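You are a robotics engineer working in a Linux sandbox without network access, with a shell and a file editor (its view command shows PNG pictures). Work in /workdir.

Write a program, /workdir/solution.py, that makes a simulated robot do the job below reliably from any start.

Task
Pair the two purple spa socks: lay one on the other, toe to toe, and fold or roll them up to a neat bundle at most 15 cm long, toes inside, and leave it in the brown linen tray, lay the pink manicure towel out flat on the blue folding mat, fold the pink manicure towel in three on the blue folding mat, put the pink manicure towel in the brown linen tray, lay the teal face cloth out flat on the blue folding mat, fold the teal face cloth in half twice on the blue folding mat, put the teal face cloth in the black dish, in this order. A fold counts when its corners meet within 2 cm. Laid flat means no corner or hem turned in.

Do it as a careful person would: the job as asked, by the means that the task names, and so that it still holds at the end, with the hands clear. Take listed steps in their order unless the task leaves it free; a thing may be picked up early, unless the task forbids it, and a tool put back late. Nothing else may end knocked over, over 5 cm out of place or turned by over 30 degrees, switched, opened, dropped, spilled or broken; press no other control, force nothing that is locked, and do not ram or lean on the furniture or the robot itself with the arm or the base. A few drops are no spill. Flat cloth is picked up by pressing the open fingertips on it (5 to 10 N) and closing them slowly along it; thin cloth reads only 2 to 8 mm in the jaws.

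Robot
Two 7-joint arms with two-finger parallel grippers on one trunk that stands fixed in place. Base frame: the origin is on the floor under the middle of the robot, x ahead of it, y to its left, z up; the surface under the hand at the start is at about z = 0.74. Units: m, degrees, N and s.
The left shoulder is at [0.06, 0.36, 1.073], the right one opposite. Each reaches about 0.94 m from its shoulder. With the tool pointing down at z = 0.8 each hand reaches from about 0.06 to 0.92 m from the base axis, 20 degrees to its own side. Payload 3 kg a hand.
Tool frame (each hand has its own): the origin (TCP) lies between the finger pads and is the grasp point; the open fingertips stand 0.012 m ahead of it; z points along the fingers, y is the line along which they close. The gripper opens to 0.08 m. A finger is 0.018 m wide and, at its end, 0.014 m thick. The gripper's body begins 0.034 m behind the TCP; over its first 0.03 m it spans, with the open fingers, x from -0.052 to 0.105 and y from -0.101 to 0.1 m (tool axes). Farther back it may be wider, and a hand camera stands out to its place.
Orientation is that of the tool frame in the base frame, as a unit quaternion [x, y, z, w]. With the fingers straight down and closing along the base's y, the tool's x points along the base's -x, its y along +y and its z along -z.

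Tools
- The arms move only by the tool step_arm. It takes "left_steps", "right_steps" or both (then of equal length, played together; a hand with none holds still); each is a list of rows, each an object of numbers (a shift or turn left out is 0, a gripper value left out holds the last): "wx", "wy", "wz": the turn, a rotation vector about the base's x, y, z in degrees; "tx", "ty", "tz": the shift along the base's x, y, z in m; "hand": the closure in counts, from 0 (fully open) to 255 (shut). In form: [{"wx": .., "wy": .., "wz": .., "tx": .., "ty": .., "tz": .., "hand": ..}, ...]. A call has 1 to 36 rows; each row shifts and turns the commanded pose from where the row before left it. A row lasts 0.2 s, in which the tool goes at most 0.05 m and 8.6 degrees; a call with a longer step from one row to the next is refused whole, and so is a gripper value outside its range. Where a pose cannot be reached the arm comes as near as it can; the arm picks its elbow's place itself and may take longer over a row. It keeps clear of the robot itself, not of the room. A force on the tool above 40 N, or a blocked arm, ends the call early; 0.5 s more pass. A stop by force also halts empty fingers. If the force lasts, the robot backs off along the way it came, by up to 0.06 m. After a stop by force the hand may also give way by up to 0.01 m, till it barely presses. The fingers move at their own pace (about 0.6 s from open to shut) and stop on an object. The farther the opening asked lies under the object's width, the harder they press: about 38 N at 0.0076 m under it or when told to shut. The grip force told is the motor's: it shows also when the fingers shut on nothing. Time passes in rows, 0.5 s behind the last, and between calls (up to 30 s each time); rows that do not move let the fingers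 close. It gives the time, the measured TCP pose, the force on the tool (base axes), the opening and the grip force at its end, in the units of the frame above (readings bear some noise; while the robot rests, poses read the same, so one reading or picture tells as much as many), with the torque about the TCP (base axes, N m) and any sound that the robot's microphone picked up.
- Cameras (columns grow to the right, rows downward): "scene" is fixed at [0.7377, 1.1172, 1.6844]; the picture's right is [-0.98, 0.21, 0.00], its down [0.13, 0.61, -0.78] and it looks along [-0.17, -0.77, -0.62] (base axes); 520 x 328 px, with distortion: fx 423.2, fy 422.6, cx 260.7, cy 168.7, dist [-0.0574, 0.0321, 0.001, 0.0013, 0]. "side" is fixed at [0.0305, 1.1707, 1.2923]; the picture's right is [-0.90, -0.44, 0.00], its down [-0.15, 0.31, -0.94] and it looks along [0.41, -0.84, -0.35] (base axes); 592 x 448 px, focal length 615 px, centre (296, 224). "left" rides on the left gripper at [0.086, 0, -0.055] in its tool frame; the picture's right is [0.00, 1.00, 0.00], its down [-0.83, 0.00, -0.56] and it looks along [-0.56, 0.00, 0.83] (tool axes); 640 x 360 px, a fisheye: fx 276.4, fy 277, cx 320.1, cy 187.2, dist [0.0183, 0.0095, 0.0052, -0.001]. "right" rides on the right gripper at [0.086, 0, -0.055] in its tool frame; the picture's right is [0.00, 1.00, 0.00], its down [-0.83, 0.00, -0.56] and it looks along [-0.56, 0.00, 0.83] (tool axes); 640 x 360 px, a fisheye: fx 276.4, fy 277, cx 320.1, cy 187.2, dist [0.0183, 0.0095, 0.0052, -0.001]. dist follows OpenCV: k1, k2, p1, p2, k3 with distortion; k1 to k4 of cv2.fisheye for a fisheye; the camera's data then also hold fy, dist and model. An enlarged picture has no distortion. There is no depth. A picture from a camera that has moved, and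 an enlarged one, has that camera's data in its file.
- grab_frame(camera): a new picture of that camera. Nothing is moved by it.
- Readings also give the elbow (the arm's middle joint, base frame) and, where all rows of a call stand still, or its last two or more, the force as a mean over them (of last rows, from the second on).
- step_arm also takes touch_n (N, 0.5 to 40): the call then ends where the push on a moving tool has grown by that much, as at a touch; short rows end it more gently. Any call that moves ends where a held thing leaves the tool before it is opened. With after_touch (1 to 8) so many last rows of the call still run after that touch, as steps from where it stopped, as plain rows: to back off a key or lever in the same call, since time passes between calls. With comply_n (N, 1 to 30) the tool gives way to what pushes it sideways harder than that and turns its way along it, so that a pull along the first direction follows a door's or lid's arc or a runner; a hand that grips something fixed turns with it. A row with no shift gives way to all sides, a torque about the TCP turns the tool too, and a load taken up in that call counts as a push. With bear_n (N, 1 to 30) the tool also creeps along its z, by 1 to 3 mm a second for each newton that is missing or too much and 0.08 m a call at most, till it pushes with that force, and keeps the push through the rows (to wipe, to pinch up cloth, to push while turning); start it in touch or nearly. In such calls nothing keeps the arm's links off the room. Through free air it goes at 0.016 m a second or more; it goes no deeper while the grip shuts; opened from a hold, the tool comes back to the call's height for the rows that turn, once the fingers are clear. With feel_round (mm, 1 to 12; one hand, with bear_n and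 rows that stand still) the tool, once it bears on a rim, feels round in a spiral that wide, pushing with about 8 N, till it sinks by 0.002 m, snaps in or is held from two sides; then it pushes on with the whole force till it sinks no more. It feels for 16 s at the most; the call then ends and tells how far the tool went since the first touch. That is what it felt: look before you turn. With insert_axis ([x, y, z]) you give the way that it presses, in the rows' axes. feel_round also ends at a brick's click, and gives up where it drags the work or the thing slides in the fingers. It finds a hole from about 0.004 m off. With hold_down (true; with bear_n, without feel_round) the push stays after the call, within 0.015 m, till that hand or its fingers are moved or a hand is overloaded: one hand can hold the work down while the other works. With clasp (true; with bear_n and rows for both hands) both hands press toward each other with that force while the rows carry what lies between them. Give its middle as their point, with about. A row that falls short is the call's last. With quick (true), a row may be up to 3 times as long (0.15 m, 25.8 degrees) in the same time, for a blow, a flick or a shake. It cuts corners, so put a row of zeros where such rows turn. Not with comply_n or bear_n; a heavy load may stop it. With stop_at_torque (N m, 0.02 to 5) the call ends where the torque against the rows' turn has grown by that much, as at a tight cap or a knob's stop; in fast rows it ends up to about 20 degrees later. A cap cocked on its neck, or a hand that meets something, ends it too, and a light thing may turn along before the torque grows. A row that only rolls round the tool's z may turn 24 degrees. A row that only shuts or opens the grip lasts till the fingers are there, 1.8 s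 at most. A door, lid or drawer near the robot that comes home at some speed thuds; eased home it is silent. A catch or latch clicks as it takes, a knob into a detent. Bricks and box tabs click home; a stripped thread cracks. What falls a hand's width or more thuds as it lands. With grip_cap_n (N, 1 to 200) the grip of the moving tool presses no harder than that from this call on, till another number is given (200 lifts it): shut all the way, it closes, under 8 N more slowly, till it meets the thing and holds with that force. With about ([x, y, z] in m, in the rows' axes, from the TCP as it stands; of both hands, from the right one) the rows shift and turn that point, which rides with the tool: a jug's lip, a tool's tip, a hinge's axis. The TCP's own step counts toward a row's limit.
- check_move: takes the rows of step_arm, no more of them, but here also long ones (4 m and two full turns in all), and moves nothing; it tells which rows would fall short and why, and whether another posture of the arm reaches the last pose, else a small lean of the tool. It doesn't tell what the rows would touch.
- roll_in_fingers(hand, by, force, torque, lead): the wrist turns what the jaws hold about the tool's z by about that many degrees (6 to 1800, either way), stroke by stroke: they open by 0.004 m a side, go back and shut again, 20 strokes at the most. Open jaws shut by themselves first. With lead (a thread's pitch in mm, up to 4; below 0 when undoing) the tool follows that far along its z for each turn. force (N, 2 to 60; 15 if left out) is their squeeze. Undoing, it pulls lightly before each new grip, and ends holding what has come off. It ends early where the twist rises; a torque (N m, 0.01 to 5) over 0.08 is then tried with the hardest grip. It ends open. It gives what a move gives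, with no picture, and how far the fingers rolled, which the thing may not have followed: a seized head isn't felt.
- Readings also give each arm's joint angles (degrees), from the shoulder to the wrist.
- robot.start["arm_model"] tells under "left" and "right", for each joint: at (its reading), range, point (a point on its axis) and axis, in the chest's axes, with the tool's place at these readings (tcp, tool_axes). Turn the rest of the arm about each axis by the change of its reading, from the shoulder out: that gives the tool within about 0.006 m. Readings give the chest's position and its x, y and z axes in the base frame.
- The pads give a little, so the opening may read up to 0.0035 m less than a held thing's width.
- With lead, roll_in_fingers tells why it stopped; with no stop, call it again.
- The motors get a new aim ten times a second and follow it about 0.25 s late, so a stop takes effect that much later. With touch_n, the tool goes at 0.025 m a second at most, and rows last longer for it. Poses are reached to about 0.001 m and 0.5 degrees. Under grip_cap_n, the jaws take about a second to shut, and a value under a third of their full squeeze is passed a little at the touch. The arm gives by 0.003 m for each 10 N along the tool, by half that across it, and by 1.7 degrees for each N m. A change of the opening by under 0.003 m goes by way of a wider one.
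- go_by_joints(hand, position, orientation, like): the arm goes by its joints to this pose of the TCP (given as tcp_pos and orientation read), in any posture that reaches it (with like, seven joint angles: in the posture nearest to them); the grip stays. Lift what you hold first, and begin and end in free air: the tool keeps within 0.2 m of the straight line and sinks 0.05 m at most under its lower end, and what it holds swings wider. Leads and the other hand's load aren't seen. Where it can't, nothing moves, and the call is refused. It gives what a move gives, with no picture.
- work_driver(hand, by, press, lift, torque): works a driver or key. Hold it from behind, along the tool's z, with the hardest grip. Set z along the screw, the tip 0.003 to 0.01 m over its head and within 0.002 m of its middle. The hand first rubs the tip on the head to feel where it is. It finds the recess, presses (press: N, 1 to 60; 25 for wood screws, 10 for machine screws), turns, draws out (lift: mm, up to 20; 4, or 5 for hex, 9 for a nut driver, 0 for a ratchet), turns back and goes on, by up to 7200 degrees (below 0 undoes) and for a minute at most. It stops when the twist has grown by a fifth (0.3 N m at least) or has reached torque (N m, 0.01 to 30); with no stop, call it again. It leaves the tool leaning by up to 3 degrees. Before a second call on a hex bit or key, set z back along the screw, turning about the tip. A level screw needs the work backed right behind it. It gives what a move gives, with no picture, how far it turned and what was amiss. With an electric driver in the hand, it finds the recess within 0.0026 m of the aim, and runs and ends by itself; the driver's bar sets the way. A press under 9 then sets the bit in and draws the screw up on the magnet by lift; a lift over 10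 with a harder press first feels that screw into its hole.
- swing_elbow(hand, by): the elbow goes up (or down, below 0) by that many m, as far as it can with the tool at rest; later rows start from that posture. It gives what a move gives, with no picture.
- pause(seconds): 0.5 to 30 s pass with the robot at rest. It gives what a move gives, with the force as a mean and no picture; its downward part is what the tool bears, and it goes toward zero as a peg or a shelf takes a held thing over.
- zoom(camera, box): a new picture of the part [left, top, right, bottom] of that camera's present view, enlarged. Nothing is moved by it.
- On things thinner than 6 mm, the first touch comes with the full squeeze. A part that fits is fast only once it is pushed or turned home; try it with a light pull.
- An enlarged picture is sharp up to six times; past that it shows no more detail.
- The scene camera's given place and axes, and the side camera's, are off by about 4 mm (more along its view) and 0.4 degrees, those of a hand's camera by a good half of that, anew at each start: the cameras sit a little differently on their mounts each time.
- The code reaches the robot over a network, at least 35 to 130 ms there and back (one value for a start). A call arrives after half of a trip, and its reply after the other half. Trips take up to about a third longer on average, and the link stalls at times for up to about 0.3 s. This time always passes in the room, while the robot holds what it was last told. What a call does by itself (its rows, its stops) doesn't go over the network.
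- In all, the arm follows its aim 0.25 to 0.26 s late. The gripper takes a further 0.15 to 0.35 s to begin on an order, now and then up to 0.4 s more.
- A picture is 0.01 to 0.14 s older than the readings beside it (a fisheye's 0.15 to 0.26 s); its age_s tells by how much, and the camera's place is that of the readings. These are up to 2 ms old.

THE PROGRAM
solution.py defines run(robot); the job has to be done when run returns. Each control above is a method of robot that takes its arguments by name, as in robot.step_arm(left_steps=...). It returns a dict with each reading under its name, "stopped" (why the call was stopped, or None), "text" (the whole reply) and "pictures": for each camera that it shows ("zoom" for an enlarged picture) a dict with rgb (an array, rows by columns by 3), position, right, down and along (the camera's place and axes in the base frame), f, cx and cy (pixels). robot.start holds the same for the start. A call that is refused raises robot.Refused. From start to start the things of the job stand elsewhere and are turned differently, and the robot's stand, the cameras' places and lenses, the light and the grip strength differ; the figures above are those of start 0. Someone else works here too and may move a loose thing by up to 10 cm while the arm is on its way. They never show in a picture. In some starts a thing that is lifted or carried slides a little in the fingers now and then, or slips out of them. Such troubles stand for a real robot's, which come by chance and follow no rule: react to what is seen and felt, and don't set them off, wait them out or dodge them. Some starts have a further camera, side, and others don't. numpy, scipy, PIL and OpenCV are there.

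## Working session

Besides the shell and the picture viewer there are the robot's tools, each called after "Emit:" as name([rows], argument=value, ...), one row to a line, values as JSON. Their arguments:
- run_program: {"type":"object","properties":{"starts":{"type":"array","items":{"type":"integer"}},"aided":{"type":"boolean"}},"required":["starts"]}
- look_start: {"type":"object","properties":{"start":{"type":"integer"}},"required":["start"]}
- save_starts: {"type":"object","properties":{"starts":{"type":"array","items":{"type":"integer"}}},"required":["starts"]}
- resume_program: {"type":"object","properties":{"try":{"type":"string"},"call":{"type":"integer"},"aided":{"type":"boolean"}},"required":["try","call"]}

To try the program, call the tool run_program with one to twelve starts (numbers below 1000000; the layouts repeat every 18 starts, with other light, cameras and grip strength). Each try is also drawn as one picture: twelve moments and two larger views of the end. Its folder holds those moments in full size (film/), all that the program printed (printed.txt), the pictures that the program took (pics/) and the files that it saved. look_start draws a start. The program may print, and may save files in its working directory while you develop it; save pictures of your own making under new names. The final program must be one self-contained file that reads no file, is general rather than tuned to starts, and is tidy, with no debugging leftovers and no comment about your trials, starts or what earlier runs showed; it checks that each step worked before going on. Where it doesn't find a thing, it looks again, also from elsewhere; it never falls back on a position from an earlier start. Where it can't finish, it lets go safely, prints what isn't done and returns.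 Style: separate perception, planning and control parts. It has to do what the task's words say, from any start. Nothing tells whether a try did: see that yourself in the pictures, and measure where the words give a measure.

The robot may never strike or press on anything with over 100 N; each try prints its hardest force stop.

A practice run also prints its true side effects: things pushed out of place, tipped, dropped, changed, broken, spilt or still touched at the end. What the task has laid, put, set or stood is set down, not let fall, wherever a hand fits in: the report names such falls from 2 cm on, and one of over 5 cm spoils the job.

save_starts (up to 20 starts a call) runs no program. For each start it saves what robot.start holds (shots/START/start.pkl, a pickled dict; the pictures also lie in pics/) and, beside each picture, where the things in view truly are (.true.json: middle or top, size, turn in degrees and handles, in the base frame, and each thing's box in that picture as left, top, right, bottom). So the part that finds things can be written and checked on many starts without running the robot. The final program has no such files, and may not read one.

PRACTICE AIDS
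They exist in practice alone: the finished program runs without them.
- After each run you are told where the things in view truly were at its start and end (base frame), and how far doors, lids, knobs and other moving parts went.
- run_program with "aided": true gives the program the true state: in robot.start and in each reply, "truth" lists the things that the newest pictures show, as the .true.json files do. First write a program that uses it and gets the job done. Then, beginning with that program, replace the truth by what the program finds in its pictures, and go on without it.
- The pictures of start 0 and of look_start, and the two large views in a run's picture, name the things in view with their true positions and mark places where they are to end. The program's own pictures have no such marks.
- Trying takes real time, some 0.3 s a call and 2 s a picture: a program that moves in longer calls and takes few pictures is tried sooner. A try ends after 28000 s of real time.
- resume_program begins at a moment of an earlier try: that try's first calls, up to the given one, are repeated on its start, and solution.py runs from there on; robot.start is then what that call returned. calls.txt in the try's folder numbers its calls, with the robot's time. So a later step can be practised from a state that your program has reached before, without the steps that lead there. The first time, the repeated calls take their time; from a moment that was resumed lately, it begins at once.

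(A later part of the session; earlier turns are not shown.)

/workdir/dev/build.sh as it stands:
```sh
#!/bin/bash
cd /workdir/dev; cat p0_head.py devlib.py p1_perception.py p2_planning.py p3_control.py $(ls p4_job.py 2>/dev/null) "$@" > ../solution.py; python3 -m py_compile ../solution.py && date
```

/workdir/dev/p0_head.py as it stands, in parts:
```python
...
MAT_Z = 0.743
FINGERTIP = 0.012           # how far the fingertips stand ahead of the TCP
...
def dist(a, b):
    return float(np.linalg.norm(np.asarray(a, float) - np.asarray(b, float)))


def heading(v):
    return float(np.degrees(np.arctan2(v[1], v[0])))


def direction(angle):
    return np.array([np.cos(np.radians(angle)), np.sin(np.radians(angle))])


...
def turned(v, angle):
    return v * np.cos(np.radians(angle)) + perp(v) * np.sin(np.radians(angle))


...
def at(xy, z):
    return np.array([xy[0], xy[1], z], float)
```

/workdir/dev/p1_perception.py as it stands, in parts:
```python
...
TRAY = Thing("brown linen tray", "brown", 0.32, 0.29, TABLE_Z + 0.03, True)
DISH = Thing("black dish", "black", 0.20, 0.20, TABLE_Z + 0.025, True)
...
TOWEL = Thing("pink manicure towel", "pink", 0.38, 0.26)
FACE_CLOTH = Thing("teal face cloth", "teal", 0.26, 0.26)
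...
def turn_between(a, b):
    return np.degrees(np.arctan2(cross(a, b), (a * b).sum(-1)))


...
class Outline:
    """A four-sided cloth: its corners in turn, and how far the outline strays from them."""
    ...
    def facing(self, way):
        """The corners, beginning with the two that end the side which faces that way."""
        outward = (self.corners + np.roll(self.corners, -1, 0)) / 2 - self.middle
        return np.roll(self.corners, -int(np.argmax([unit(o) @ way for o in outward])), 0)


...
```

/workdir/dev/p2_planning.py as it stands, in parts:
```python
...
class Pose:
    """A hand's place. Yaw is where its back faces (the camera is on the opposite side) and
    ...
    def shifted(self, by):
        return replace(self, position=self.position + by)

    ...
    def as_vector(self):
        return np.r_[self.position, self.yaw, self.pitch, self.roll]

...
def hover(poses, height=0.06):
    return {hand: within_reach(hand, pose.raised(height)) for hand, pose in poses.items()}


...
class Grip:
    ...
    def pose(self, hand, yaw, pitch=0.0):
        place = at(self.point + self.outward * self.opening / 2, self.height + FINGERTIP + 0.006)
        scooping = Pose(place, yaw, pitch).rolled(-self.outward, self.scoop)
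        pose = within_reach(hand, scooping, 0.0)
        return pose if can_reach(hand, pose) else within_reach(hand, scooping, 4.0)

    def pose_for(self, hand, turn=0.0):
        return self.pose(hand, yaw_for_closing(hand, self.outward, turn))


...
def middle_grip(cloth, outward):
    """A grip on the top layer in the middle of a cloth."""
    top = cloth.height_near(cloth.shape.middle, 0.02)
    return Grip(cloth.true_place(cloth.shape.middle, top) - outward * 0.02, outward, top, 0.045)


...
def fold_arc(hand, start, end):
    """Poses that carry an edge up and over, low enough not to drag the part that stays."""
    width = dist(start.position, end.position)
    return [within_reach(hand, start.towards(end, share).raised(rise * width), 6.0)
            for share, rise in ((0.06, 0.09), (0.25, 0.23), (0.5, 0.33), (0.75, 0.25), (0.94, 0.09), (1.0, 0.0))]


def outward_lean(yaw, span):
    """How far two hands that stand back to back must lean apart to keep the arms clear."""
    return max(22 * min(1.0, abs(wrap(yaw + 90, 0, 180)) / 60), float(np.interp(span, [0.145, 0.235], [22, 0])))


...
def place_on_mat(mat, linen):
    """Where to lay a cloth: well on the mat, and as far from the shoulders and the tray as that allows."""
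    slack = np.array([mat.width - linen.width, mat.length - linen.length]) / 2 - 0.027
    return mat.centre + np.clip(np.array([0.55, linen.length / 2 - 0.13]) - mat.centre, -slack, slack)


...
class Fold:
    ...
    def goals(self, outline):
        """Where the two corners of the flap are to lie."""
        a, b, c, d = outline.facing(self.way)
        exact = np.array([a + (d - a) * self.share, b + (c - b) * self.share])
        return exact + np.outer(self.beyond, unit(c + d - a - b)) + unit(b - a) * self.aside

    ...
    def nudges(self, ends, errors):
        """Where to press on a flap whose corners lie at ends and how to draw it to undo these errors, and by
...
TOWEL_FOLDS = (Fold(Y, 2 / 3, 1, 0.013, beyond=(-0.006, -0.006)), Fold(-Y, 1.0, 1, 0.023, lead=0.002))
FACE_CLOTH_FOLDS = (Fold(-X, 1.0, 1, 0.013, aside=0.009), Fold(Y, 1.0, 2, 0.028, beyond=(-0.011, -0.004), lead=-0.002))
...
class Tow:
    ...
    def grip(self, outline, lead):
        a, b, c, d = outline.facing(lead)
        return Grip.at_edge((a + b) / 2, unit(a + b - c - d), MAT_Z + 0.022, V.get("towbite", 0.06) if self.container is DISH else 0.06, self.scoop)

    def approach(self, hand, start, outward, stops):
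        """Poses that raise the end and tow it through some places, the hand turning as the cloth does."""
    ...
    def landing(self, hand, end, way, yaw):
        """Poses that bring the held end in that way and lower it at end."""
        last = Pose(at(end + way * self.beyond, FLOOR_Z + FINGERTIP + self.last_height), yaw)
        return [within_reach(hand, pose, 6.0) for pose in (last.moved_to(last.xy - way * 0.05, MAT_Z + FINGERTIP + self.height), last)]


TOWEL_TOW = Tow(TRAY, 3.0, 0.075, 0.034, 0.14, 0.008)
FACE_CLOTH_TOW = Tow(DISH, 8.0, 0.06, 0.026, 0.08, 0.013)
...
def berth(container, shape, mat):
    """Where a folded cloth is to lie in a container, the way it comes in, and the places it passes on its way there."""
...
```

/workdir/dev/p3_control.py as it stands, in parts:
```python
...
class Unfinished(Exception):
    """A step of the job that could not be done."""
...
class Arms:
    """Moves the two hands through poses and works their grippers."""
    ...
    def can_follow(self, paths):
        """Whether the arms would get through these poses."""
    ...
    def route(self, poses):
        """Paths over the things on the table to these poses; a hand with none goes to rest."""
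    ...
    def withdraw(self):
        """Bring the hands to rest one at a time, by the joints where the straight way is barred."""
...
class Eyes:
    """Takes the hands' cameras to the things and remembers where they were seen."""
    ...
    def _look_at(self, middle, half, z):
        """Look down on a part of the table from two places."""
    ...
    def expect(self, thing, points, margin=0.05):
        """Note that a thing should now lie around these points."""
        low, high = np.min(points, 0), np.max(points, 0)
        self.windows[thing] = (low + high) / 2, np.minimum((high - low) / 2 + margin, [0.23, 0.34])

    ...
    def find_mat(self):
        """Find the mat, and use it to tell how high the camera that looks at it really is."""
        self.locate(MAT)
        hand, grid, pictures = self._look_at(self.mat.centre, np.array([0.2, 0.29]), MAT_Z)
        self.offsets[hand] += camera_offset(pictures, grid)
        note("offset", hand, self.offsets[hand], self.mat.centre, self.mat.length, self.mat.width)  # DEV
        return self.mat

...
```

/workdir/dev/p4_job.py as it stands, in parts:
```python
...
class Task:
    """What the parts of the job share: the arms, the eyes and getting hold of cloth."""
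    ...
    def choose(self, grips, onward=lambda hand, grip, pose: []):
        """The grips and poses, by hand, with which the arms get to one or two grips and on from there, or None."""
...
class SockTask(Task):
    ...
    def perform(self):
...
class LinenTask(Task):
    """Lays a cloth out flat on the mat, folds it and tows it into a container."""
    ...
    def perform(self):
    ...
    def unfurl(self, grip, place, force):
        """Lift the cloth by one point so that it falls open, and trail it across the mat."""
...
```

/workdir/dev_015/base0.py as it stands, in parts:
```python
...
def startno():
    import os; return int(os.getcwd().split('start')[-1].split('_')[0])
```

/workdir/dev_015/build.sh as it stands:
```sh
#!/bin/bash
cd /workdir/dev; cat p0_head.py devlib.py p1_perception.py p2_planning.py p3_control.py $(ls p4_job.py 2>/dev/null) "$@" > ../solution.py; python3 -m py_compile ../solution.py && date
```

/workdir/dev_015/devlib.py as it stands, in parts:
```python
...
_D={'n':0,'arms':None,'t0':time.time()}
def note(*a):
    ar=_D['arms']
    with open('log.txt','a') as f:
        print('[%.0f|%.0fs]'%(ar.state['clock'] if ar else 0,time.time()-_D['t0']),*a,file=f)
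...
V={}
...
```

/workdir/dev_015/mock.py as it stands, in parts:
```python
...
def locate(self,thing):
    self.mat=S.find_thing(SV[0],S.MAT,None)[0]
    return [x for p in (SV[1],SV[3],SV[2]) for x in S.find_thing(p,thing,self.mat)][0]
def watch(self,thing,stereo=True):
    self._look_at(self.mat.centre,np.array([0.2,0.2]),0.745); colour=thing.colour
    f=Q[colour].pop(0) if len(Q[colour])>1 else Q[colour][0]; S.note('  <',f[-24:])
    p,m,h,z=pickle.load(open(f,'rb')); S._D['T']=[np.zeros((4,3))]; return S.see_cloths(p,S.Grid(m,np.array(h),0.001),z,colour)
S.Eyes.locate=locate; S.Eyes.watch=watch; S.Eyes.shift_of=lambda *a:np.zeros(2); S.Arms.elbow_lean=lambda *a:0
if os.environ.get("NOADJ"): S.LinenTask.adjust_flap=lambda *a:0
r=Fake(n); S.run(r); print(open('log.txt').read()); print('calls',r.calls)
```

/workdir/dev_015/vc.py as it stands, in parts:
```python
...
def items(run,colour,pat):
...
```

```bash
cd /workdir/dev; sed -i 's/S.LinenTask.adjust_flap=lambda \*a:0/S.LinenTask.adjust_flap=lambda *a:True/' mock.py
cat > e10.py <<'EOF'
def run(robot):
    try:
        arms=Arms(robot); eyes=Eyes(robot,arms); mat=eyes.find_mat(); dish=eyes.locate(DISH); tray=eyes.locate(TRAY)
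        note('mat',mat.centre,'dish',dish.centre,heading(dish.axis),'tray',tray.centre)
        rng=np.random.default_rng(startno())
        for linen,folds,tow,cont in ((FACE_CLOTH,FACE_CLOTH_FOLDS,FACE_CLOTH_TOW,dish),(TOWEL,TOWEL_FOLDS,TOWEL_TOW,tray)):
          t=LinenTask(arms,eyes,linen,folds,tow); place=place_on_mat(mat,linen)
          eyes.expect(linen,[place],0.17); eyes._look_at(*eyes.windows[linen],linen.z)
          for k in range(7 if linen is FACE_CLOTH else 3):
            off=rng.uniform(-0.022,0.022,2)*(k>0)*[1,1.5]; ang=rng.uniform(-10,10)*(k>0)
            h=np.array([linen.width,linen.length])/2
            o=Outline(np.array([place+off+turned(h*s,ang) for s in ((1,1),(-1,1),(-1,-1),(1,-1))]),0)
            res=[]
            for fold in folds:
                moves=fold.moves(o)
                def arc(hand, grip, start):
                    lean = outward_lean(start.yaw, dist(*moves.values())) if len(moves) == 2 else 0.0
                    return fold_arc(hand, start, Pose(at(moves[grip], MAT_Z + fold.top + FINGERTIP), start.yaw, lean))
                c=t.choose(list(moves),arc); res.append(c and {hh[0]:p.as_vector().round(2)[3:].round().tolist() for hh,p in c[1].items()})
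                g=fold.goals(o); err=rng.uniform(-0.012,0.012,(2,2)); err[1,1]=err[0,1]; pulls,turn=fold.nudges(g,err)
                c=t.choose(list(pulls),lambda _,grip,pose:[replace(pose.shifted(at(pulls[grip],0)),yaw=pose.yaw+turn)]); res.append(c and 'nudge '+''.join(hh[0] for hh in c[1]))
                a,b,cc,d=o.facing(fold.way); o=Outline(np.array([a+(d-a)*fold.share/2,b+(cc-b)*fold.share/2,cc,d]),0)
            goal,way,stops=berth(tow.container,cont,mat); grip=tow.grip(o,X); turn=turn_between(grip.outward,way); p=grip.pose_for('right',turn)
            paths=arms.route(hover({'right':p})); paths['right']+=[p]+tow.approach('right',p,grip.outward,stops)[::2]+tow.landing('right',goal+way*dist(grip.point,o.middle),way,p.yaw+turn)
            note('P',linen.colour,off.round(3),round(ang),res,'tow',arms.can_follow(paths),round(turn),grip.point.round(3))
    except Exception: note(traceback.format_exc())
    note('END')
EOF
./build.sh e10.py; python3 mock2.py 3 200 | cut -c1-260 | tail -20
```

```text
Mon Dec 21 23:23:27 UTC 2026
[8|2s] offset left 0.002139103494055647 [ 0.432  -0.1275] 0.48000000000000004 0.33899999999999997
[18|2s] mat [ 0.432  -0.1275] dish [ 0.7764 -0.4214] 93.09404836481768 tray [ 0.42   -0.5505]
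[22|3s] P teal [-0. -0.] 0 [{'l': [-90.0, 2.0, 3.0], 'r': [90.0, 2.0, -3.0]}, 'nudge lr', {'l': [0.0, 0.0, -6.0]}, 'nudge r'] tow True -87 [ 0.52 -0.11]
[22|3s] P teal [ 0.001 -0.005] 2 [{'l': [-88.0, 2.0, 3.0], 'r': [92.0, 2.0, -3.0]}, 'nudge lr', {'l': [2.0, 0.0, -6.0]}, 'nudge r'] tow True -89 [ 0.522 -0.112]
[22|3s] P teal [-0.009 -0.012] 8 [{'l': [-82.0, 3.0, 3.0], 'r': [98.0, -0.0, -3.0]}, 'nudge lr', {'l': [8.0, 0.0, -6.0]}, 'nudge r'] tow True -95 [ 0.519 -0.111]
[22|3s] P teal [ 0.019 -0.019] 3 [{'l': [-87.0, 2.0, 3.0], 'r': [93.0, 2.0, -3.0]}, 'nudge lr', {'l': [3.0, 0.0, -6.0]}, 'nudge r'] tow True -90 [ 0.541 -0.125]
[22|3s] P teal [-0.003  0.017] 8 [{'l': [-82.0, 3.0, 3.0], 'r': [98.0, 3.0, -3.0]}, 'nudge lr', {'l': [8.0, 0.0, -6.0]}, 'nudge r'] tow True -94 [ 0.524 -0.082]
[22|3s] P teal [-0.01   0.004] -2 [{'l': [-92.0, 2.0, 3.0], 'r': [88.0, 2.0, -3.0]}, 'nudge lr', {'l': [-2.0, 0.0, -6.0]}, 'nudge r'] tow True -85 [ 0.507 -0.108]
[22|3s] P teal [ 0.015 -0.022] 9 [{'l': [-81.0, 3.0, 3.0], 'r': [99.0, 3.0, -3.0]}, 'nudge lr', {'l': [9.0, 0.0, -6.0]}, 'nudge r'] tow True -96 [ 0.544 -0.118]
[25|3s] P pink [-0. -0.] 0 [{'l': [-180.0, 22.0, 3.0], 'r': [0.0, 22.0, -3.0]}, 'nudge lr', {'l': [0.0, 22.0, 3.0], 'r': [180.0, 22.0, -3.0]}, 'nudge lr'] tow True -90 [ 0.52  -0.104]
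[25|3s] P pink [ 0.009 -0.03 ] 4 [{'l': [-176.0, 22.0, 3.0], 'r': [4.0, 22.0, -3.0]}, 'nudge lr', {'l': [4.0, 22.0, 3.0], 'r': [184.0, 22.0, -3.0]}, 'nudge lr'] tow True -94 [ 0.528 -0.129]
[25|4s] P pink [-0.016 -0.001] 1 [{'l': [-179.0, 22.0, 3.0], 'r': [1.0, 22.0, -3.0]}, 'nudge lr', {'l': [1.0, 22.0, 3.0], 'r': [181.0, 22.0, -3.0]}, 'nudge lr'] tow True -91 [ 0.503 -0.105]
[25|4s] END

calls 11
```

Emit:
run_program(starts=[0,1,2,3,4,5,6,7,8,9,10,11], aided=true)

```text
start 0: the program ran to its end; ended at 30 s after 71 calls; force stops 0; side effects: none; picture: runs/016_start0/film.png
truly, at the start (base frame, m): brown linen tray top [0.469, -0.494, 0.744], turned 6.0 degrees; purple spa sock middle [0.521, 0.444, 0.743]; purple spa sock middle [0.52, 0.319, 0.743]; pink manicure towel middle [0.761, 0.143, 0.763]; blue folding mat top [0.48, -0.03, 0.743], turned -90.0 degrees; teal face cloth middle [0.805, -0.108, 0.759]; black dish top [0.798, -0.37, 0.744], turned 60.0 degrees; brown linen tray middle [0.469, -0.494, 0.755], turned 6.0 degrees; black dish middle [0.798, -0.37, 0.752], turned 60.0 degrees
truly, at the end (base frame, m): brown linen tray top [0.469, -0.494, 0.744], turned 6.0 degrees; purple spa sock middle [0.521, 0.444, 0.743]; purple spa sock middle [0.52, 0.319, 0.743]; pink manicure towel middle [0.761, 0.143, 0.763]; blue folding mat top [0.48, -0.03, 0.743], turned -90.0 degrees; teal face cloth middle [0.805, -0.108, 0.759]; black dish top [0.798, -0.37, 0.744], turned 60.0 degrees; brown linen tray middle [0.469, -0.494, 0.755], turned 6.0 degrees

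start 1: the program ran to its end; ended at 33 s after 71 calls; force stops 0; side effects: none; picture: runs/016_start1/film.png
truly, at the start (base frame, m): brown linen tray top [0.425, -0.445, 0.744], turned -90.0 degrees; purple spa sock middle [0.471, 0.444, 0.743]; purple spa sock middle [0.469, 0.319, 0.743]; pink manicure towel middle [0.711, 0.144, 0.763]; blue folding mat top [0.43, -0.03, 0.743], turned -90.0 degrees; teal face cloth middle [0.704, -0.082, 0.758]; black dish top [0.79, -0.332, 0.744], turned 136.0 degrees; black dish middle [0.79, -0.332, 0.752], turned 136.0 degrees; brown linen tray middle [0.425, -0.445, 0.755], turned -90.0 degrees
truly, at the end (base frame, m): brown linen tray top [0.425, -0.445, 0.744], turned -90.0 degrees; purple spa sock middle [0.471, 0.444, 0.743]; purple spa sock middle [0.469, 0.319, 0.743]; pink manicure towel middle [0.711, 0.144, 0.763]; blue folding mat top [0.43, -0.03, 0.743], turned -90.0 degrees; teal face cloth middle [0.704, -0.082, 0.758]; black dish top [0.79, -0.332, 0.744], turned 136.0 degrees; brown linen tray middle [0.425, -0.445, 0.755], turned -90.0 degrees

start 2: the program ran to its end; ended at 33 s after 72 calls; force stops 0; side effects: none; picture: runs/016_start2/film.png
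truly, at the start (base frame, m): brown linen tray top [0.457, -0.391, 0.744], turned -179.0 degrees; purple spa sock middle [0.521, 0.494, 0.743]; purple spa sock middle [0.519, 0.369, 0.743]; pink manicure towel middle [0.818, 0.236, 0.762]; blue folding mat top [0.48, 0.02, 0.743], turned -90.0 degrees; teal face cloth middle [0.793, -0.073, 0.757]; black dish top [0.815, -0.354, 0.744], turned -90.0 degrees; brown linen tray middle [0.457, -0.391, 0.755], turned -179.0 degrees
truly, at the end (base frame, m): brown linen tray top [0.457, -0.391, 0.744], turned -179.0 degrees; purple spa sock middle [0.521, 0.494, 0.743]; purple spa sock middle [0.519, 0.369, 0.743]; pink manicure towel middle [0.818, 0.236, 0.762]; blue folding mat top [0.48, 0.02, 0.743], turned -90.0 degrees; teal face cloth middle [0.793, -0.073, 0.757]; black dish top [0.815, -0.354, 0.744], turned -90.0 degrees; brown linen tray middle [0.457, -0.391, 0.755], turned -179.0 degrees

start 3: the program ran to its end; ended at 39 s after 73 calls; force stops 0; side effects: none; picture: runs/016_start3/film.png
truly, at the start (base frame, m): brown linen tray top [0.425, -0.545, 0.744], turned -90.0 degrees; purple spa sock middle [0.471, 0.344, 0.743]; purple spa sock middle [0.469, 0.219, 0.743]; pink manicure towel middle [0.711, 0.044, 0.763]; blue folding mat top [0.43, -0.13, 0.743], turned -90.0 degrees; teal face cloth middle [0.718, -0.185, 0.757]; black dish top [0.782, -0.42, 0.744], turned 93.0 degrees; brown linen tray middle [0.425, -0.545, 0.755], turned -90.0 degrees; black dish middle [0.782, -0.42, 0.752], turned 93.0 degrees
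truly, at the end (base frame, m): brown linen tray top [0.425, -0.545, 0.744], turned -90.0 degrees; purple spa sock middle [0.471, 0.344, 0.743]; purple spa sock middle [0.469, 0.219, 0.743]; pink manicure towel middle [0.711, 0.044, 0.763]; blue folding mat top [0.43, -0.13, 0.743], turned -90.0 degrees; teal face cloth middle [0.718, -0.185, 0.757]; black dish top [0.782, -0.42, 0.744], turned 93.0 degrees; brown linen tray middle [0.425, -0.545, 0.755], turned -90.0 degrees

start 4: the program ran to its end; ended at 31 s after 71 calls; force stops 0; side effects: none; picture: runs/016_start4/film.png
truly, at the start (base frame, m): brown linen tray top [0.425, -0.445, 0.744], turned -90.0 degrees; purple spa sock middle [0.471, 0.444, 0.743]; purple spa sock middle [0.47, 0.319, 0.743]; pink manicure towel middle [0.711, 0.143, 0.763]; blue folding mat top [0.43, -0.03, 0.743], turned -90.0 degrees; teal face cloth middle [0.725, -0.109, 0.759]; black dish top [0.751, -0.37, 0.744], turned -158.0 degrees; brown linen tray middle [0.425, -0.445, 0.755], turned -90.0 degrees
truly, at the end (base frame, m): brown linen tray top [0.425, -0.445, 0.744], turned -90.0 degrees; purple spa sock middle [0.471, 0.444, 0.743]; purple spa sock middle [0.47, 0.319, 0.743]; pink manicure towel middle [0.711, 0.143, 0.763]; blue folding mat top [0.43, -0.03, 0.743], turned -90.0 degrees; teal face cloth middle [0.725, -0.109, 0.759]; black dish top [0.751, -0.37, 0.744], turned -158.0 degrees; brown linen tray middle [0.425, -0.445, 0.755], turned -90.0 degrees

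start 5: the program ran to its end; ended at 30 s after 73 calls; force stops 0; side effects: none; picture: runs/016_start5/film.png
truly, at the start (base frame, m): brown linen tray top [0.425, -0.445, 0.744], turned -90.0 degrees; purple spa sock middle [0.471, 0.444, 0.743]; purple spa sock middle [0.469, 0.319, 0.743]; pink manicure towel middle [0.711, 0.144, 0.763]; blue folding mat top [0.43, -0.03, 0.743], turned -90.0 degrees; teal face cloth middle [0.73, -0.114, 0.758]; black dish top [0.754, -0.412, 0.744], turned -109.0 degrees; brown linen tray middle [0.425, -0.445, 0.755], turned -90.0 degrees
truly, at the end (base frame, m): brown linen tray top [0.425, -0.445, 0.744], turned -90.0 degrees; purple spa sock middle [0.471, 0.444, 0.743]; purple spa sock middle [0.469, 0.319, 0.743]; pink manicure towel middle [0.711, 0.144, 0.763]; blue folding mat top [0.43, -0.03, 0.743], turned -90.0 degrees; teal face cloth middle [0.73, -0.114, 0.758]; black dish top [0.754, -0.412, 0.744], turned -109.0 degrees; brown linen tray middle [0.425, -0.445, 0.755], turned -90.0 degrees

start 6: the program ran to its end; ended at 29 s after 71 calls; force stops 0; side effects: none; picture: runs/016_start6/film.png
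truly, at the start (base frame, m): brown linen tray top [0.425, -0.445, 0.744], turned -90.0 degrees; purple spa sock middle [0.471, 0.444, 0.743]; purple spa sock middle [0.47, 0.319, 0.743]; pink manicure towel middle [0.766, 0.172, 0.763]; blue folding mat top [0.43, -0.03, 0.743], turned -90.0 degrees; teal face cloth middle [0.714, -0.106, 0.758]; black dish top [0.792, -0.381, 0.744], turned -144.0 degrees; brown linen tray middle [0.425, -0.445, 0.755], turned -90.0 degrees; black dish middle [0.792, -0.381, 0.752], turned -144.0 degrees
truly, at the end (base frame, m): brown linen tray top [0.425, -0.445, 0.744], turned -90.0 degrees; purple spa sock middle [0.471, 0.444, 0.743]; purple spa sock middle [0.47, 0.319, 0.743]; pink manicure towel middle [0.766, 0.172, 0.763]; blue folding mat top [0.43, -0.03, 0.743], turned -90.0 degrees; teal face cloth middle [0.714, -0.106, 0.758]; black dish top [0.792, -0.381, 0.744], turned -144.0 degrees; brown linen tray middle [0.425, -0.445, 0.755], turned -90.0 degrees

start 7: the program ran to its end; ended at 32 s after 72 calls; force stops 0; side effects: none; picture: runs/016_start7/film.png
truly, at the start (base frame, m): brown linen tray top [0.432, -0.414, 0.744], turned -180.0 degrees; purple spa sock middle [0.521, 0.494, 0.743]; purple spa sock middle [0.519, 0.369, 0.743]; pink manicure towel middle [0.761, 0.194, 0.763]; blue folding mat top [0.48, 0.02, 0.743], turned -90.0 degrees; teal face cloth middle [0.754, -0.056, 0.757]; black dish top [0.804, -0.343, 0.744], turned 165.0 degrees; black dish middle [0.804, -0.343, 0.752], turned 165.0 degrees; brown linen tray middle [0.432, -0.414, 0.755], turned -180.0 degrees
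truly, at the end (base frame, m): brown linen tray top [0.432, -0.414, 0.744], turned -180.0 degrees; purple spa sock middle [0.521, 0.494, 0.743]; purple spa sock middle [0.519, 0.369, 0.743]; pink manicure towel middle [0.761, 0.194, 0.763]; blue folding mat top [0.48, 0.02, 0.743], turned -90.0 degrees; teal face cloth middle [0.754, -0.056, 0.757]; black dish top [0.804, -0.343, 0.744], turned 165.0 degrees; brown linen tray middle [0.432, -0.414, 0.755], turned -180.0 degrees

start 8: the program ran to its end; ended at 30 s after 72 calls; force stops 0; side effects: none; picture: runs/016_start8/film.png
truly, at the start (base frame, m): brown linen tray top [0.425, -0.395, 0.744], turned -90.0 degrees; purple spa sock middle [0.471, 0.494, 0.743]; purple spa sock middle [0.47, 0.369, 0.743]; pink manicure towel middle [0.712, 0.193, 0.763]; blue folding mat top [0.43, 0.02, 0.743], turned -90.0 degrees; teal face cloth middle [0.718, -0.036, 0.757]; black dish top [0.754, -0.255, 0.744], turned 102.0 degrees; black dish middle [0.754, -0.255, 0.752], turned 102.0 degrees; brown linen tray middle [0.425, -0.395, 0.755], turned -90.0 degrees
truly, at the end (base frame, m): brown linen tray top [0.425, -0.395, 0.744], turned -90.0 degrees; purple spa sock middle [0.471, 0.494, 0.743]; purple spa sock middle [0.47, 0.369, 0.743]; pink manicure towel middle [0.712, 0.193, 0.763]; blue folding mat top [0.43, 0.02, 0.743], turned -90.0 degrees; teal face cloth middle [0.718, -0.036, 0.757]; black dish top [0.754, -0.255, 0.744], turned 102.0 degrees; brown linen tray middle [0.425, -0.395, 0.755], turned -90.0 degrees

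start 9: the program ran to its end; ended at 30 s after 73 calls; force stops 0; side effects: none; picture: runs/016_start9/film.png
truly, at the start (base frame, m): brown linen tray top [0.425, -0.445, 0.744], turned -90.0 degrees; purple spa sock middle [0.471, 0.444, 0.743]; purple spa sock middle [0.47, 0.319, 0.743]; pink manicure towel middle [0.773, 0.175, 0.762]; blue folding mat top [0.43, -0.03, 0.743], turned -90.0 degrees; teal face cloth middle [0.775, -0.064, 0.757]; black dish top [0.725, -0.402, 0.744], turned 14.0 degrees; brown linen tray middle [0.425, -0.445, 0.755], turned -90.0 degrees
truly, at the end (base frame, m): brown linen tray top [0.425, -0.445, 0.744], turned -90.0 degrees; purple spa sock middle [0.471, 0.444, 0.743]; purple spa sock middle [0.47, 0.319, 0.743]; pink manicure towel middle [0.773, 0.175, 0.762]; blue folding mat top [0.43, -0.03, 0.743], turned -90.0 degrees; teal face cloth middle [0.775, -0.064, 0.757]; black dish top [0.725, -0.402, 0.744], turned 14.0 degrees; brown linen tray middle [0.425, -0.445, 0.755], turned -90.0 degrees

start 10: the program ran to its end; ended at 36 s after 72 calls; force stops 0; side effects: none; picture: runs/016_start10/film.png
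truly, at the start (base frame, m): brown linen tray top [0.397, -0.439, 0.744], turned 4.0 degrees; purple spa sock middle [0.471, 0.494, 0.743]; purple spa sock middle [0.47, 0.369, 0.743]; pink manicure towel middle [0.764, 0.185, 0.762]; blue folding mat top [0.43, 0.02, 0.743], turned -90.0 degrees; teal face cloth middle [0.718, -0.036, 0.757]; black dish top [0.719, -0.265, 0.744], turned 98.0 degrees; black dish middle [0.719, -0.265, 0.752], turned 98.0 degrees; brown linen tray middle [0.397, -0.439, 0.755], turned 4.0 degrees
truly, at the end (base frame, m): brown linen tray top [0.397, -0.439, 0.744], turned 4.0 degrees; purple spa sock middle [0.471, 0.494, 0.743]; purple spa sock middle [0.47, 0.369, 0.743]; pink manicure towel middle [0.764, 0.185, 0.762]; blue folding mat top [0.43, 0.02, 0.743], turned -90.0 degrees; teal face cloth middle [0.718, -0.036, 0.757]; black dish top [0.719, -0.265, 0.744], turned 98.0 degrees; brown linen tray middle [0.397, -0.439, 0.755], turned 4.0 degrees

start 11: the program ran to its end; ended at 29 s after 71 calls; force stops 0; side effects: none; picture: runs/016_start11/film.png
truly, at the start (base frame, m): brown linen tray top [0.425, -0.445, 0.744], turned -90.0 degrees; purple spa sock middle [0.471, 0.444, 0.743]; purple spa sock middle [0.469, 0.319, 0.743]; pink manicure towel middle [0.711, 0.144, 0.763]; blue folding mat top [0.43, -0.03, 0.743], turned -90.0 degrees; teal face cloth middle [0.758, -0.076, 0.757]; black dish top [0.744, -0.333, 0.744], turned -88.0 degrees; brown linen tray middle [0.425, -0.445, 0.755], turned -90.0 degrees; black dish middle [0.744, -0.333, 0.752], turned -88.0 degrees
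truly, at the end (base frame, m): brown linen tray top [0.425, -0.445, 0.744], turned -90.0 degrees; purple spa sock middle [0.471, 0.444, 0.743]; purple spa sock middle [0.469, 0.319, 0.743]; pink manicure towel middle [0.711, 0.144, 0.763]; blue folding mat top [0.43, -0.03, 0.743], turned -90.0 degrees; teal face cloth middle [0.758, -0.076, 0.757]; black dish top [0.744, -0.333, 0.744], turned -88.0 degrees; brown linen tray middle [0.425, -0.445, 0.755], turned -90.0 degrees
```

```bash
cd /workdir/runs; grep -h "P teal" 016_*/log.txt | grep -c None; grep -h "P pink" 016_*/log.txt | grep -c None; grep -h "tow False" 016_*/log.txt | wc -l; grep "None\|tow False\|Trace" 016_*/log.txt | cut -c1-250 | head -40; grep -h "check" 016_*/log.txt | cut -c1-200 | sed 's/\[[0-9|s]*\]//' | cut -c1-130 | sort | uniq -c | sort -rn | head
```

```text
0
0
0
```

```bash
cd /workdir/dev; cat > r14.py <<'EOF'
_w=Task.watch
def _watch(self):
    if self.arms.state['clock']>V.get('cap',900) or time.time()-_D['t0']>V.get('wall',7000): raise Unfinished('time cap')
    return _w(self)
Task.watch=_watch
_run=run
def face_trial(robot,k):
    arms=Arms(robot); eyes=Eyes(robot,arms); eyes.find_mat()
    V.update(cap=1300)
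    for cycle in range(5):
        t=LinenTask(arms,eyes,FACE_CLOTH,FACE_CLOTH_FOLDS,FACE_CLOTH_TOW)
        j=k+cycle
        V.update(towbite=(0.06,0.05)[j%2],sweep=(j//2)%2,bite1=(0.045,0.055)[(k//2+cycle)%2])
        note('CYCLE',cycle,dict(V)); t.perform(); note('RESULT done',_D['T'])
        if arms.state['clock']>950: break
        t.watch(); t.unfurl(middle_grip(t.cloths[0],direction(60*k)),place_on_mat(eyes.mat,FACE_CLOTH),2.5)
    arms.withdraw()
def run(robot):
    s=startno()
    try:
        if s%2: face_trial(robot,(s//2)%6)
        else: V.update(cap=1500,bite1=(0.045,0.055)[(s//2)%2]); note('FULL',dict(V)); _run(robot)
    except Exception: note(traceback.format_exc())
    note('END')
EOF
./build.sh r14.py; python3 mock.py 2 015_start2 2>&1 | cut -c1-200 | grep -v "weave\|TRUE\|pic \|dump" | tail -50;  python3 mock.py 3 015_start3 015_start5 2>&1 | cut -c1-200 | grep -v "weave\|TRUE\|pic \|dump" | tail -20
```

```text
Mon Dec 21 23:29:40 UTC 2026
[1077|21s] flat? 0.287 [0.131 0.128 0.138 0.128] stray 0.0045 ridge 0.0126 base 0.7661 [33, 43, 16, 21]
[1084|21s] pinch {'left': (0.7824, 0.009, 30, 2.5)}
[1099|21s]   < 015_start2/d047_teal.pkl
[1099|21s] flat? 0.287 [0.131 0.128 0.138 0.128] stray 0.0045 ridge 0.0126 base 0.7661 [33, 43, 16, 21]
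[1105|21s] pinch {'left': (0.7824, 0.009, 30, 2.5)}
[1119|21s]   < 015_start2/d047_teal.pkl
[1119|21s] flat? 0.287 [0.131 0.128 0.138 0.128] stray 0.0045 ridge 0.0126 base 0.7661 [33, 43, 16, 21]
[1126|21s] pinch {'left': (0.7824, 0.009, 30, 2.5)}
[1142|21s]   < 015_start2/d047_teal.pkl
[1142|21s] flat? 0.287 [0.131 0.128 0.138 0.128] stray 0.0045 ridge 0.0126 base 0.7661 [33, 43, 16, 21]
[1149|21s] pinch {'left': (0.7824, 0.009, 30, 2.5)}
[1163|21s]   < 015_start2/d047_teal.pkl
[1163|22s] flat? 0.287 [0.131 0.128 0.138 0.128] stray 0.0045 ridge 0.0126 base 0.7661 [33, 43, 16, 21]
[1169|22s] pinch {'left': (0.7824, 0.009, 30, 2.5)}
[1183|22s]   < 015_start2/d047_teal.pkl
[1183|22s] flat? 0.287 [0.131 0.128 0.138 0.128] stray 0.0045 ridge 0.0126 base 0.7661 [33, 43, 16, 21]
[1189|22s] pinch {'left': (0.7824, 0.009, 30, 2.5)}
[1208|22s]   < 015_start2/d047_teal.pkl
[1208|22s] flat? 0.287 [0.131 0.128 0.138 0.128] stray 0.0045 ridge 0.0126 base 0.7661 [33, 43, 16, 21]
[1215|22s] pinch {'left': (0.7824, 0.009, 30, 2.5)}
[1229|22s]   < 015_start2/d047_teal.pkl
[1229|22s] flat? 0.287 [0.131 0.128 0.138 0.128] stray 0.0045 ridge 0.0126 base 0.7661 [33, 43, 16, 21]
[1236|22s] pinch {'left': (0.7824, 0.009, 30, 2.5)}
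[1251|22s]   < 015_start2/d047_teal.pkl
[1251|22s] flat? 0.287 [0.131 0.128 0.138 0.128] stray 0.0045 ridge 0.0126 base 0.7661 [33, 43, 16, 21]
[1257|22s] pinch {'left': (0.7824, 0.009, 30, 2.5)}
[1273|22s]   < 015_start2/d047_teal.pkl
[1273|22s] flat? 0.287 [0.131 0.128 0.138 0.128] stray 0.0045 ridge 0.0126 base 0.7661 [33, 43, 16, 21]
[1279|22s] pinch {'left': (0.7824, 0.009, 30, 2.5)}
[1293|22s]   < 015_start2/d047_teal.pkl
[1293|23s] flat? 0.287 [0.131 0.128 0.138 0.128] stray 0.0045 ridge 0.0126 base 0.7661 [33, 43, 16, 21]
[1300|23s] pinch {'left': (0.7824, 0.009, 30, 2.5)}
[1318|23s]   < 015_start2/d047_teal.pkl
[1318|23s] flat? 0.287 [0.131 0.128 0.138 0.128] stray 0.0045 ridge 0.0126 base 0.7661 [33, 43, 16, 21]
[1325|23s] pinch {'left': (0.7824, 0.009, 30, 2.5)}
[1343|23s]   < 015_start2/d047_teal.pkl
[1343|23s] flat? 0.287 [0.131 0.128 0.138 0.128] stray 0.0045 ridge 0.0126 base 0.7661 [33, 43, 16, 21]
[1350|23s] pinch {'left': (0.7824, 0.009, 30, 2.5)}
[1365|23s]   < 015_start2/d047_teal.pkl
[1365|23s] flat? 0.287 [0.131 0.128 0.138 0.128] stray 0.0045 ridge 0.0126 base 0.7661 [33, 43, 16, 21]
[1372|23s] pinch {'left': (0.7824, 0.009, 30, 2.5)}
[1390|23s]   < 015_start2/d047_teal.pkl
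[1390|23s] flat? 0.287 [0.131 0.128 0.138 0.128] stray 0.0045 ridge 0.0126 base 0.7661 [33, 43, 16, 21]
[1397|23s] pinch {'left': (0.7824, 0.009, 30, 2.5)}
[1416|23s]   < 015_start2/d047_teal.pkl
[1416|24s] flat? 0.287 [0.131 0.128 0.138 0.128] stray 0.0045 ridge 0.0126 base 0.7661 [33, 43, 16, 21]
[1424|24s] pinch {'left': (0.7824, 0.009, 30, 2.5)}
[1440|24s] END

calls 679
  File "/workdir/solution.py", line 2023, in run
    if s%2: face_trial(robot,(s//2)%6)
            ~~~~~~~~~~^^^^^^^^^^^^^^^^
  File "/workdir/solution.py", line 2016, in face_trial
    note('CYCLE',cycle,dict(V)); t.perform(); note('RESULT done',_D['T'])
                                 ~~~~~~~~~^^
  File "/workdir/solution.py", line 1795, in perform
                       ~~~~~~~~~~~~~^^
  File "/workdir/solution.py", line 1810, in lay_flat
    cloth = self.watch()
  File "/workdir/solution.py", line 2006, in _watch
    return _w(self)
  File "/workdir/solution.py", line 1557, in watch
    return self.cloths[0]
           ~~~~~~~~~~~^^^
IndexError: list index out of range

[461|9s] END

calls 217
```

```bash
cd /workdir/dev; python3 mock.py 2 015_start2 2>&1 | cut -c1-220 | grep -v "weave\|TRUE\|pic \|dump\|  <" | head -90 | tail -60;  NOADJ=1 python3 mock.py 5 015_start5 2>&1 | cut -c1-200 | grep -v "weave\|TRUE\|pic \|dump\|  <" | head -40
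```

```text
[201|4s] flat? 0.407 [0.135 0.282 0.16  0.267] stray 0.0254 ridge 0.0309 base 0.7588 [3, 61, 21, 6]
[208|4s] pinch {'left': (0.7758, 0.009, 30, 7.0), 'right': (0.8008, 0.009, 30, 7.0)}
[215|4s] laying 0.364 -90 [1. 0.]
[228|5s] flat? 0.573 [0.188 0.212 0.227 0.432] stray 0.0282 ridge 0.0215 base 0.7507 [0, 95, 88, 7]
[237|5s] pinch {'left': (0.7798, 0.009, 30, 7.0), 'right': (0.7675, 0.009, 30, 7.0)}
[247|5s] laying 0.364 -118 [-1. -0.]
[260|5s] flat? 0.575 [0.197 0.203 0.453 0.225] stray 0.0425 ridge 0.0123 base 0.7512 [0, 96, 86, 42, 11]
[269|5s] pinch {'left': (0.7661, 0.009, 30, 7.0), 'right': (0.7764, 0.009, 30, 7.0)}
[273|5s] laying 0.363 -90 [1. 0.]
[287|6s] flat? 0.581 [0.195 0.239 0.194 0.432] stray 0.0346 ridge 0.0208 base 0.7497 [31, 98, 94, 42, 12]
[294|6s] pinch {'left': (0.7664, 0.009, 30, 7.0)}
[310|6s] flat? 0.541 [0.235 0.183 0.42  0.183] stray 0.0413 ridge 0.0225 base 0.7497 [51, 83, 83, 2, 11]
[318|6s] pinch {'left': (0.7657, 0.009, 30, 7.0), 'right': (0.7753, 0.009, 30, 7.0)}
[323|6s] laying 0.365 -90 [1. 0.]
[337|6s] flat? 0.743 [0.197 0.33  0.27  0.382] stray 0.0397 ridge 0.0276 base 0.7484 [97, 20, 92, 5, 0]
[345|7s] pinch {'left': (0.7662, 0.009, 30, 7.0), 'right': (0.7689, 0.009, 30, 7.0)}
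[350|7s] laying 0.363 -90 [-1. -0.]
[364|7s] flat? 0.942 [0.236 0.368 0.254 0.38 ] stray 0.0083 ridge 0.0079 base 0.7469 [88, 24, 96, 49, 0]
[370|7s] rub {'left': (array([0.5578, 0.1935, 0.7645]), 3.0, array([ 0.035 , -0.0005])), 'right': (array([ 0.5489, -0.1265,  0.7645]), 3.0, array([ 0.035 , -0.0005]))} 0.0
[371|7s] rubbed {'left': (array([0.5928, 0.1931, 0.7645]), [0, 0, 3.0]), 'right': (array([ 0.5839, -0.1269,  0.7645]), [0, 0, 3.0])}
[378|7s] flat? 0.969 [0.255 0.377 0.258 0.375] stray 0.0083 ridge 0.0045 base 0.7482 [86, 85, 98, 71]
[378|7s] off place [-0.0023  0.004 ] 0.020199050853593192
[388|7s] pinch {'left': (0.7645, 0.009, 30, 7.0), 'right': (0.7645, 0.009, 30, 7.0)}
[401|8s] FLAP 0 [[-7.0, 3.0], [6.0, 3.0]] gap 0.0130 misfit 0.0087 [ 0.0087 -0.0015  0.      0.0068] stray 0.0051 top 0.7519 0.7591
[410|8s] pinch {'left': (0.7645, 0.009, 30, 7.0), 'right': (0.7645, 0.009, 30, 7.0)}
[422|8s] FLAP 1 [[7.0, -7.0], [10.0, -7.0]] gap 0.0120 misfit 0.0083 [ 0.0083 -0.0001 -0.0004 -0.0068] stray 0.0071 top 0.7625 0.7733
[430|8s] rub {'left': (array([0.5757, 0.064 , 0.7748]), 4.0, array([ 0.0093, -0.0102])), 'right': (array([0.3737, 0.0566, 0.7748]), 4.0, array([ 0.0092, -0.0075]))} 0.0
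[432|8s] rubbed {'left': (array([0.585 , 0.0538, 0.7748]), [0, 0, 4.0]), 'right': (array([0.3829, 0.0491, 0.7748]), [0, 0, 4.0])}
[440|9s] FLAP 1 [[6.0, -9.0], [11.0, -9.0]] gap 0.0137 misfit 0.0066 [ 0.006  -0.0028 -0.0054 -0.0066] stray 0.0063 top 0.7649 0.7758
[449|9s] rub {'left': (array([0.5727, 0.0649, 0.7748]), 4.0, array([ 0.0113, -0.0113])), 'right': (array([0.3746, 0.0559, 0.7748]), 4.0, array([ 0.011 , -0.0064]))} 0.0
[450|9s] rubbed {'left': (array([0.5839, 0.0535, 0.7748]), [0, 0, 4.0]), 'right': (array([0.3856, 0.0496, 0.7748]), [0, 0, 4.0])}
[459|9s] FLAP 1 [[-1.0, -1.0], [5.0, -1.0]] gap 0.0049 misfit 0.0065 [ 0.0004 -0.0065 -0.006  -0.0055] stray 0.0040 top 0.7622 0.7747
[459|9s] clearance -0.3311054554974187
[466|9s] pinch {'right': (0.783, 0.009, 30, 7.0)}
[481|9s] stowed [ 0.0004  0.0001 -0.0003  0.0012] stray 0.0039 off [-0.4316 -0.0259]
[481|10s] clearance -0.33135469638071197
[489|10s] pinch {'right': (0.783, 0.009, 30, 7.0)}
[504|10s] stowed [ 0.0004 -0.0012  0.0029  0.0066] stray 0.0035 off [-0.0097  0.0075]
[504|10s] clearance 0.009759921073477285
[507|10s] flat? 0.360 [0.211 0.191 0.159 0.085] stray 0.0200 ridge 0.0388 base 0.7546 [0, 98, 34, 6, 2, 1, 6]
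[515|11s] pinch {'left': (0.7645, 0.009, 30, 7.0)}
[530|11s] flat? 0.370 [0.223 0.205 0.152 0.088] stray 0.0215 ridge 0.0393 base 0.7534 [0, 96, 50, 6, 3, 0, 4]
[537|11s] pinch {'left': (0.765, 0.009, 30, 7.0)}
[552|12s] flat? 0.529 [0.272 0.124 0.291 0.138] stray 0.0251 ridge 0.0182 base 0.7536 [82, 13, 16]
[559|12s] pinch {'left': (0.7676, 0.009, 30, 7.0)}
[577|12s] flat? 0.501 [0.211 0.148 0.295 0.138] stray 0.0320 ridge 0.0228 base 0.7535 [88, 13, 16, 7]
[587|12s] pinch {'left': (0.767, 0.009, 30, 7.0)}
[603|12s] flat? 0.445 [0.197 0.152 0.244 0.129] stray 0.0252 ridge 0.0377 base 0.7543 [98, 5, 12, 1, 0]
[613|12s] pinch {'left': (0.7663, 0.009, 30, 7.0)}
[629|12s] flat? 0.404 [0.133 0.193 0.146 0.203] stray 0.0261 ridge 0.0396 base 0.7543 [89, 0, 3, 7, 5]
[639|12s] pinch {'left': (0.766, 0.009, 30, 7.0)}
[655|13s] flat? 0.466 [0.199 0.17  0.339 0.107] stray 0.0398 ridge 0.0249 base 0.7566 [97, 8, 0, 11, 5]
[662|13s] pinch {'left': (0.7679, 0.009, 30, 7.0)}
[680|13s] flat? 0.687 [0.142 0.228 0.273 0.277] stray 0.0425 ridge 0.0239 base 0.7514 [93, 29, 9, 11]
[689|13s] pinch {'left': (0.7694, 0.009, 30, 7.0), 'right': (0.7869, 0.009, 30, 7.0)}
[694|13s] laying 0.246 -119 [-1. -0.]
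[708|14s] flat? 0.946 [0.26  0.237 0.246 0.261] stray 0.0088 ridge 0.0130 base 0.7478 [93, 95, 92, 6]
[717|14s] pinch {'left': (0.7707, 0.009, 30, 7.0), 'right': (0.7689, 0.009, 30, 7.0)}
[720|14s] laying 0.246 -29 [-1. -0.]
[734|14s] flat? 0.979 [0.262 0.255 0.256 0.252] stray 0.0039 ridge 0.0060 base 0.7477 [91, 85, 84, 23]
[4|0s] offset left 0.0 [ 0.432  -0.0255] 0.474 0.33299999999999996
[4|0s] CYCLE 0 {'cap': 1300, 'towbite': 0.06, 'sweep': 1, 'bite1': 0.055}
[7|1s] flat? 0.367 [0.196 0.14  0.086 0.281] stray 0.0306 ridge 0.0370 base 0.7564 [0, 99, 37, 8, 4]
[15|1s] pinch {'left': (0.7645, 0.009, 30, 7.0)}
[29|1s] Traceback (most recent call last):
  File "/workdir/solution.py", line 2023, in run
    if s%2: face_trial(robot,(s//2)%6)
            ~~~~~~~~~~^^^^^^^^^^^^^^^^
  File "/workdir/solution.py", line 2016, in face_trial
    note('CYCLE',cycle,dict(V)); t.perform(); note('RESULT done',_D['T'])
                                 ~~~~~~~~~^^
  File "/workdir/solution.py", line 1795, in perform
                       ~~~~~~~~~~~~~^^
  File "/workdir/solution.py", line 1810, in lay_flat
    cloth = self.watch()
  File "/workdir/solution.py", line 2006, in _watch
    return _w(self)
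  File "/workdir/solution.py", line 1557, in watch
    return self.cloths[0]
           ~~~~~~~~~~~^^^
IndexError: list index out of range

[29|1s] END

calls 15
```

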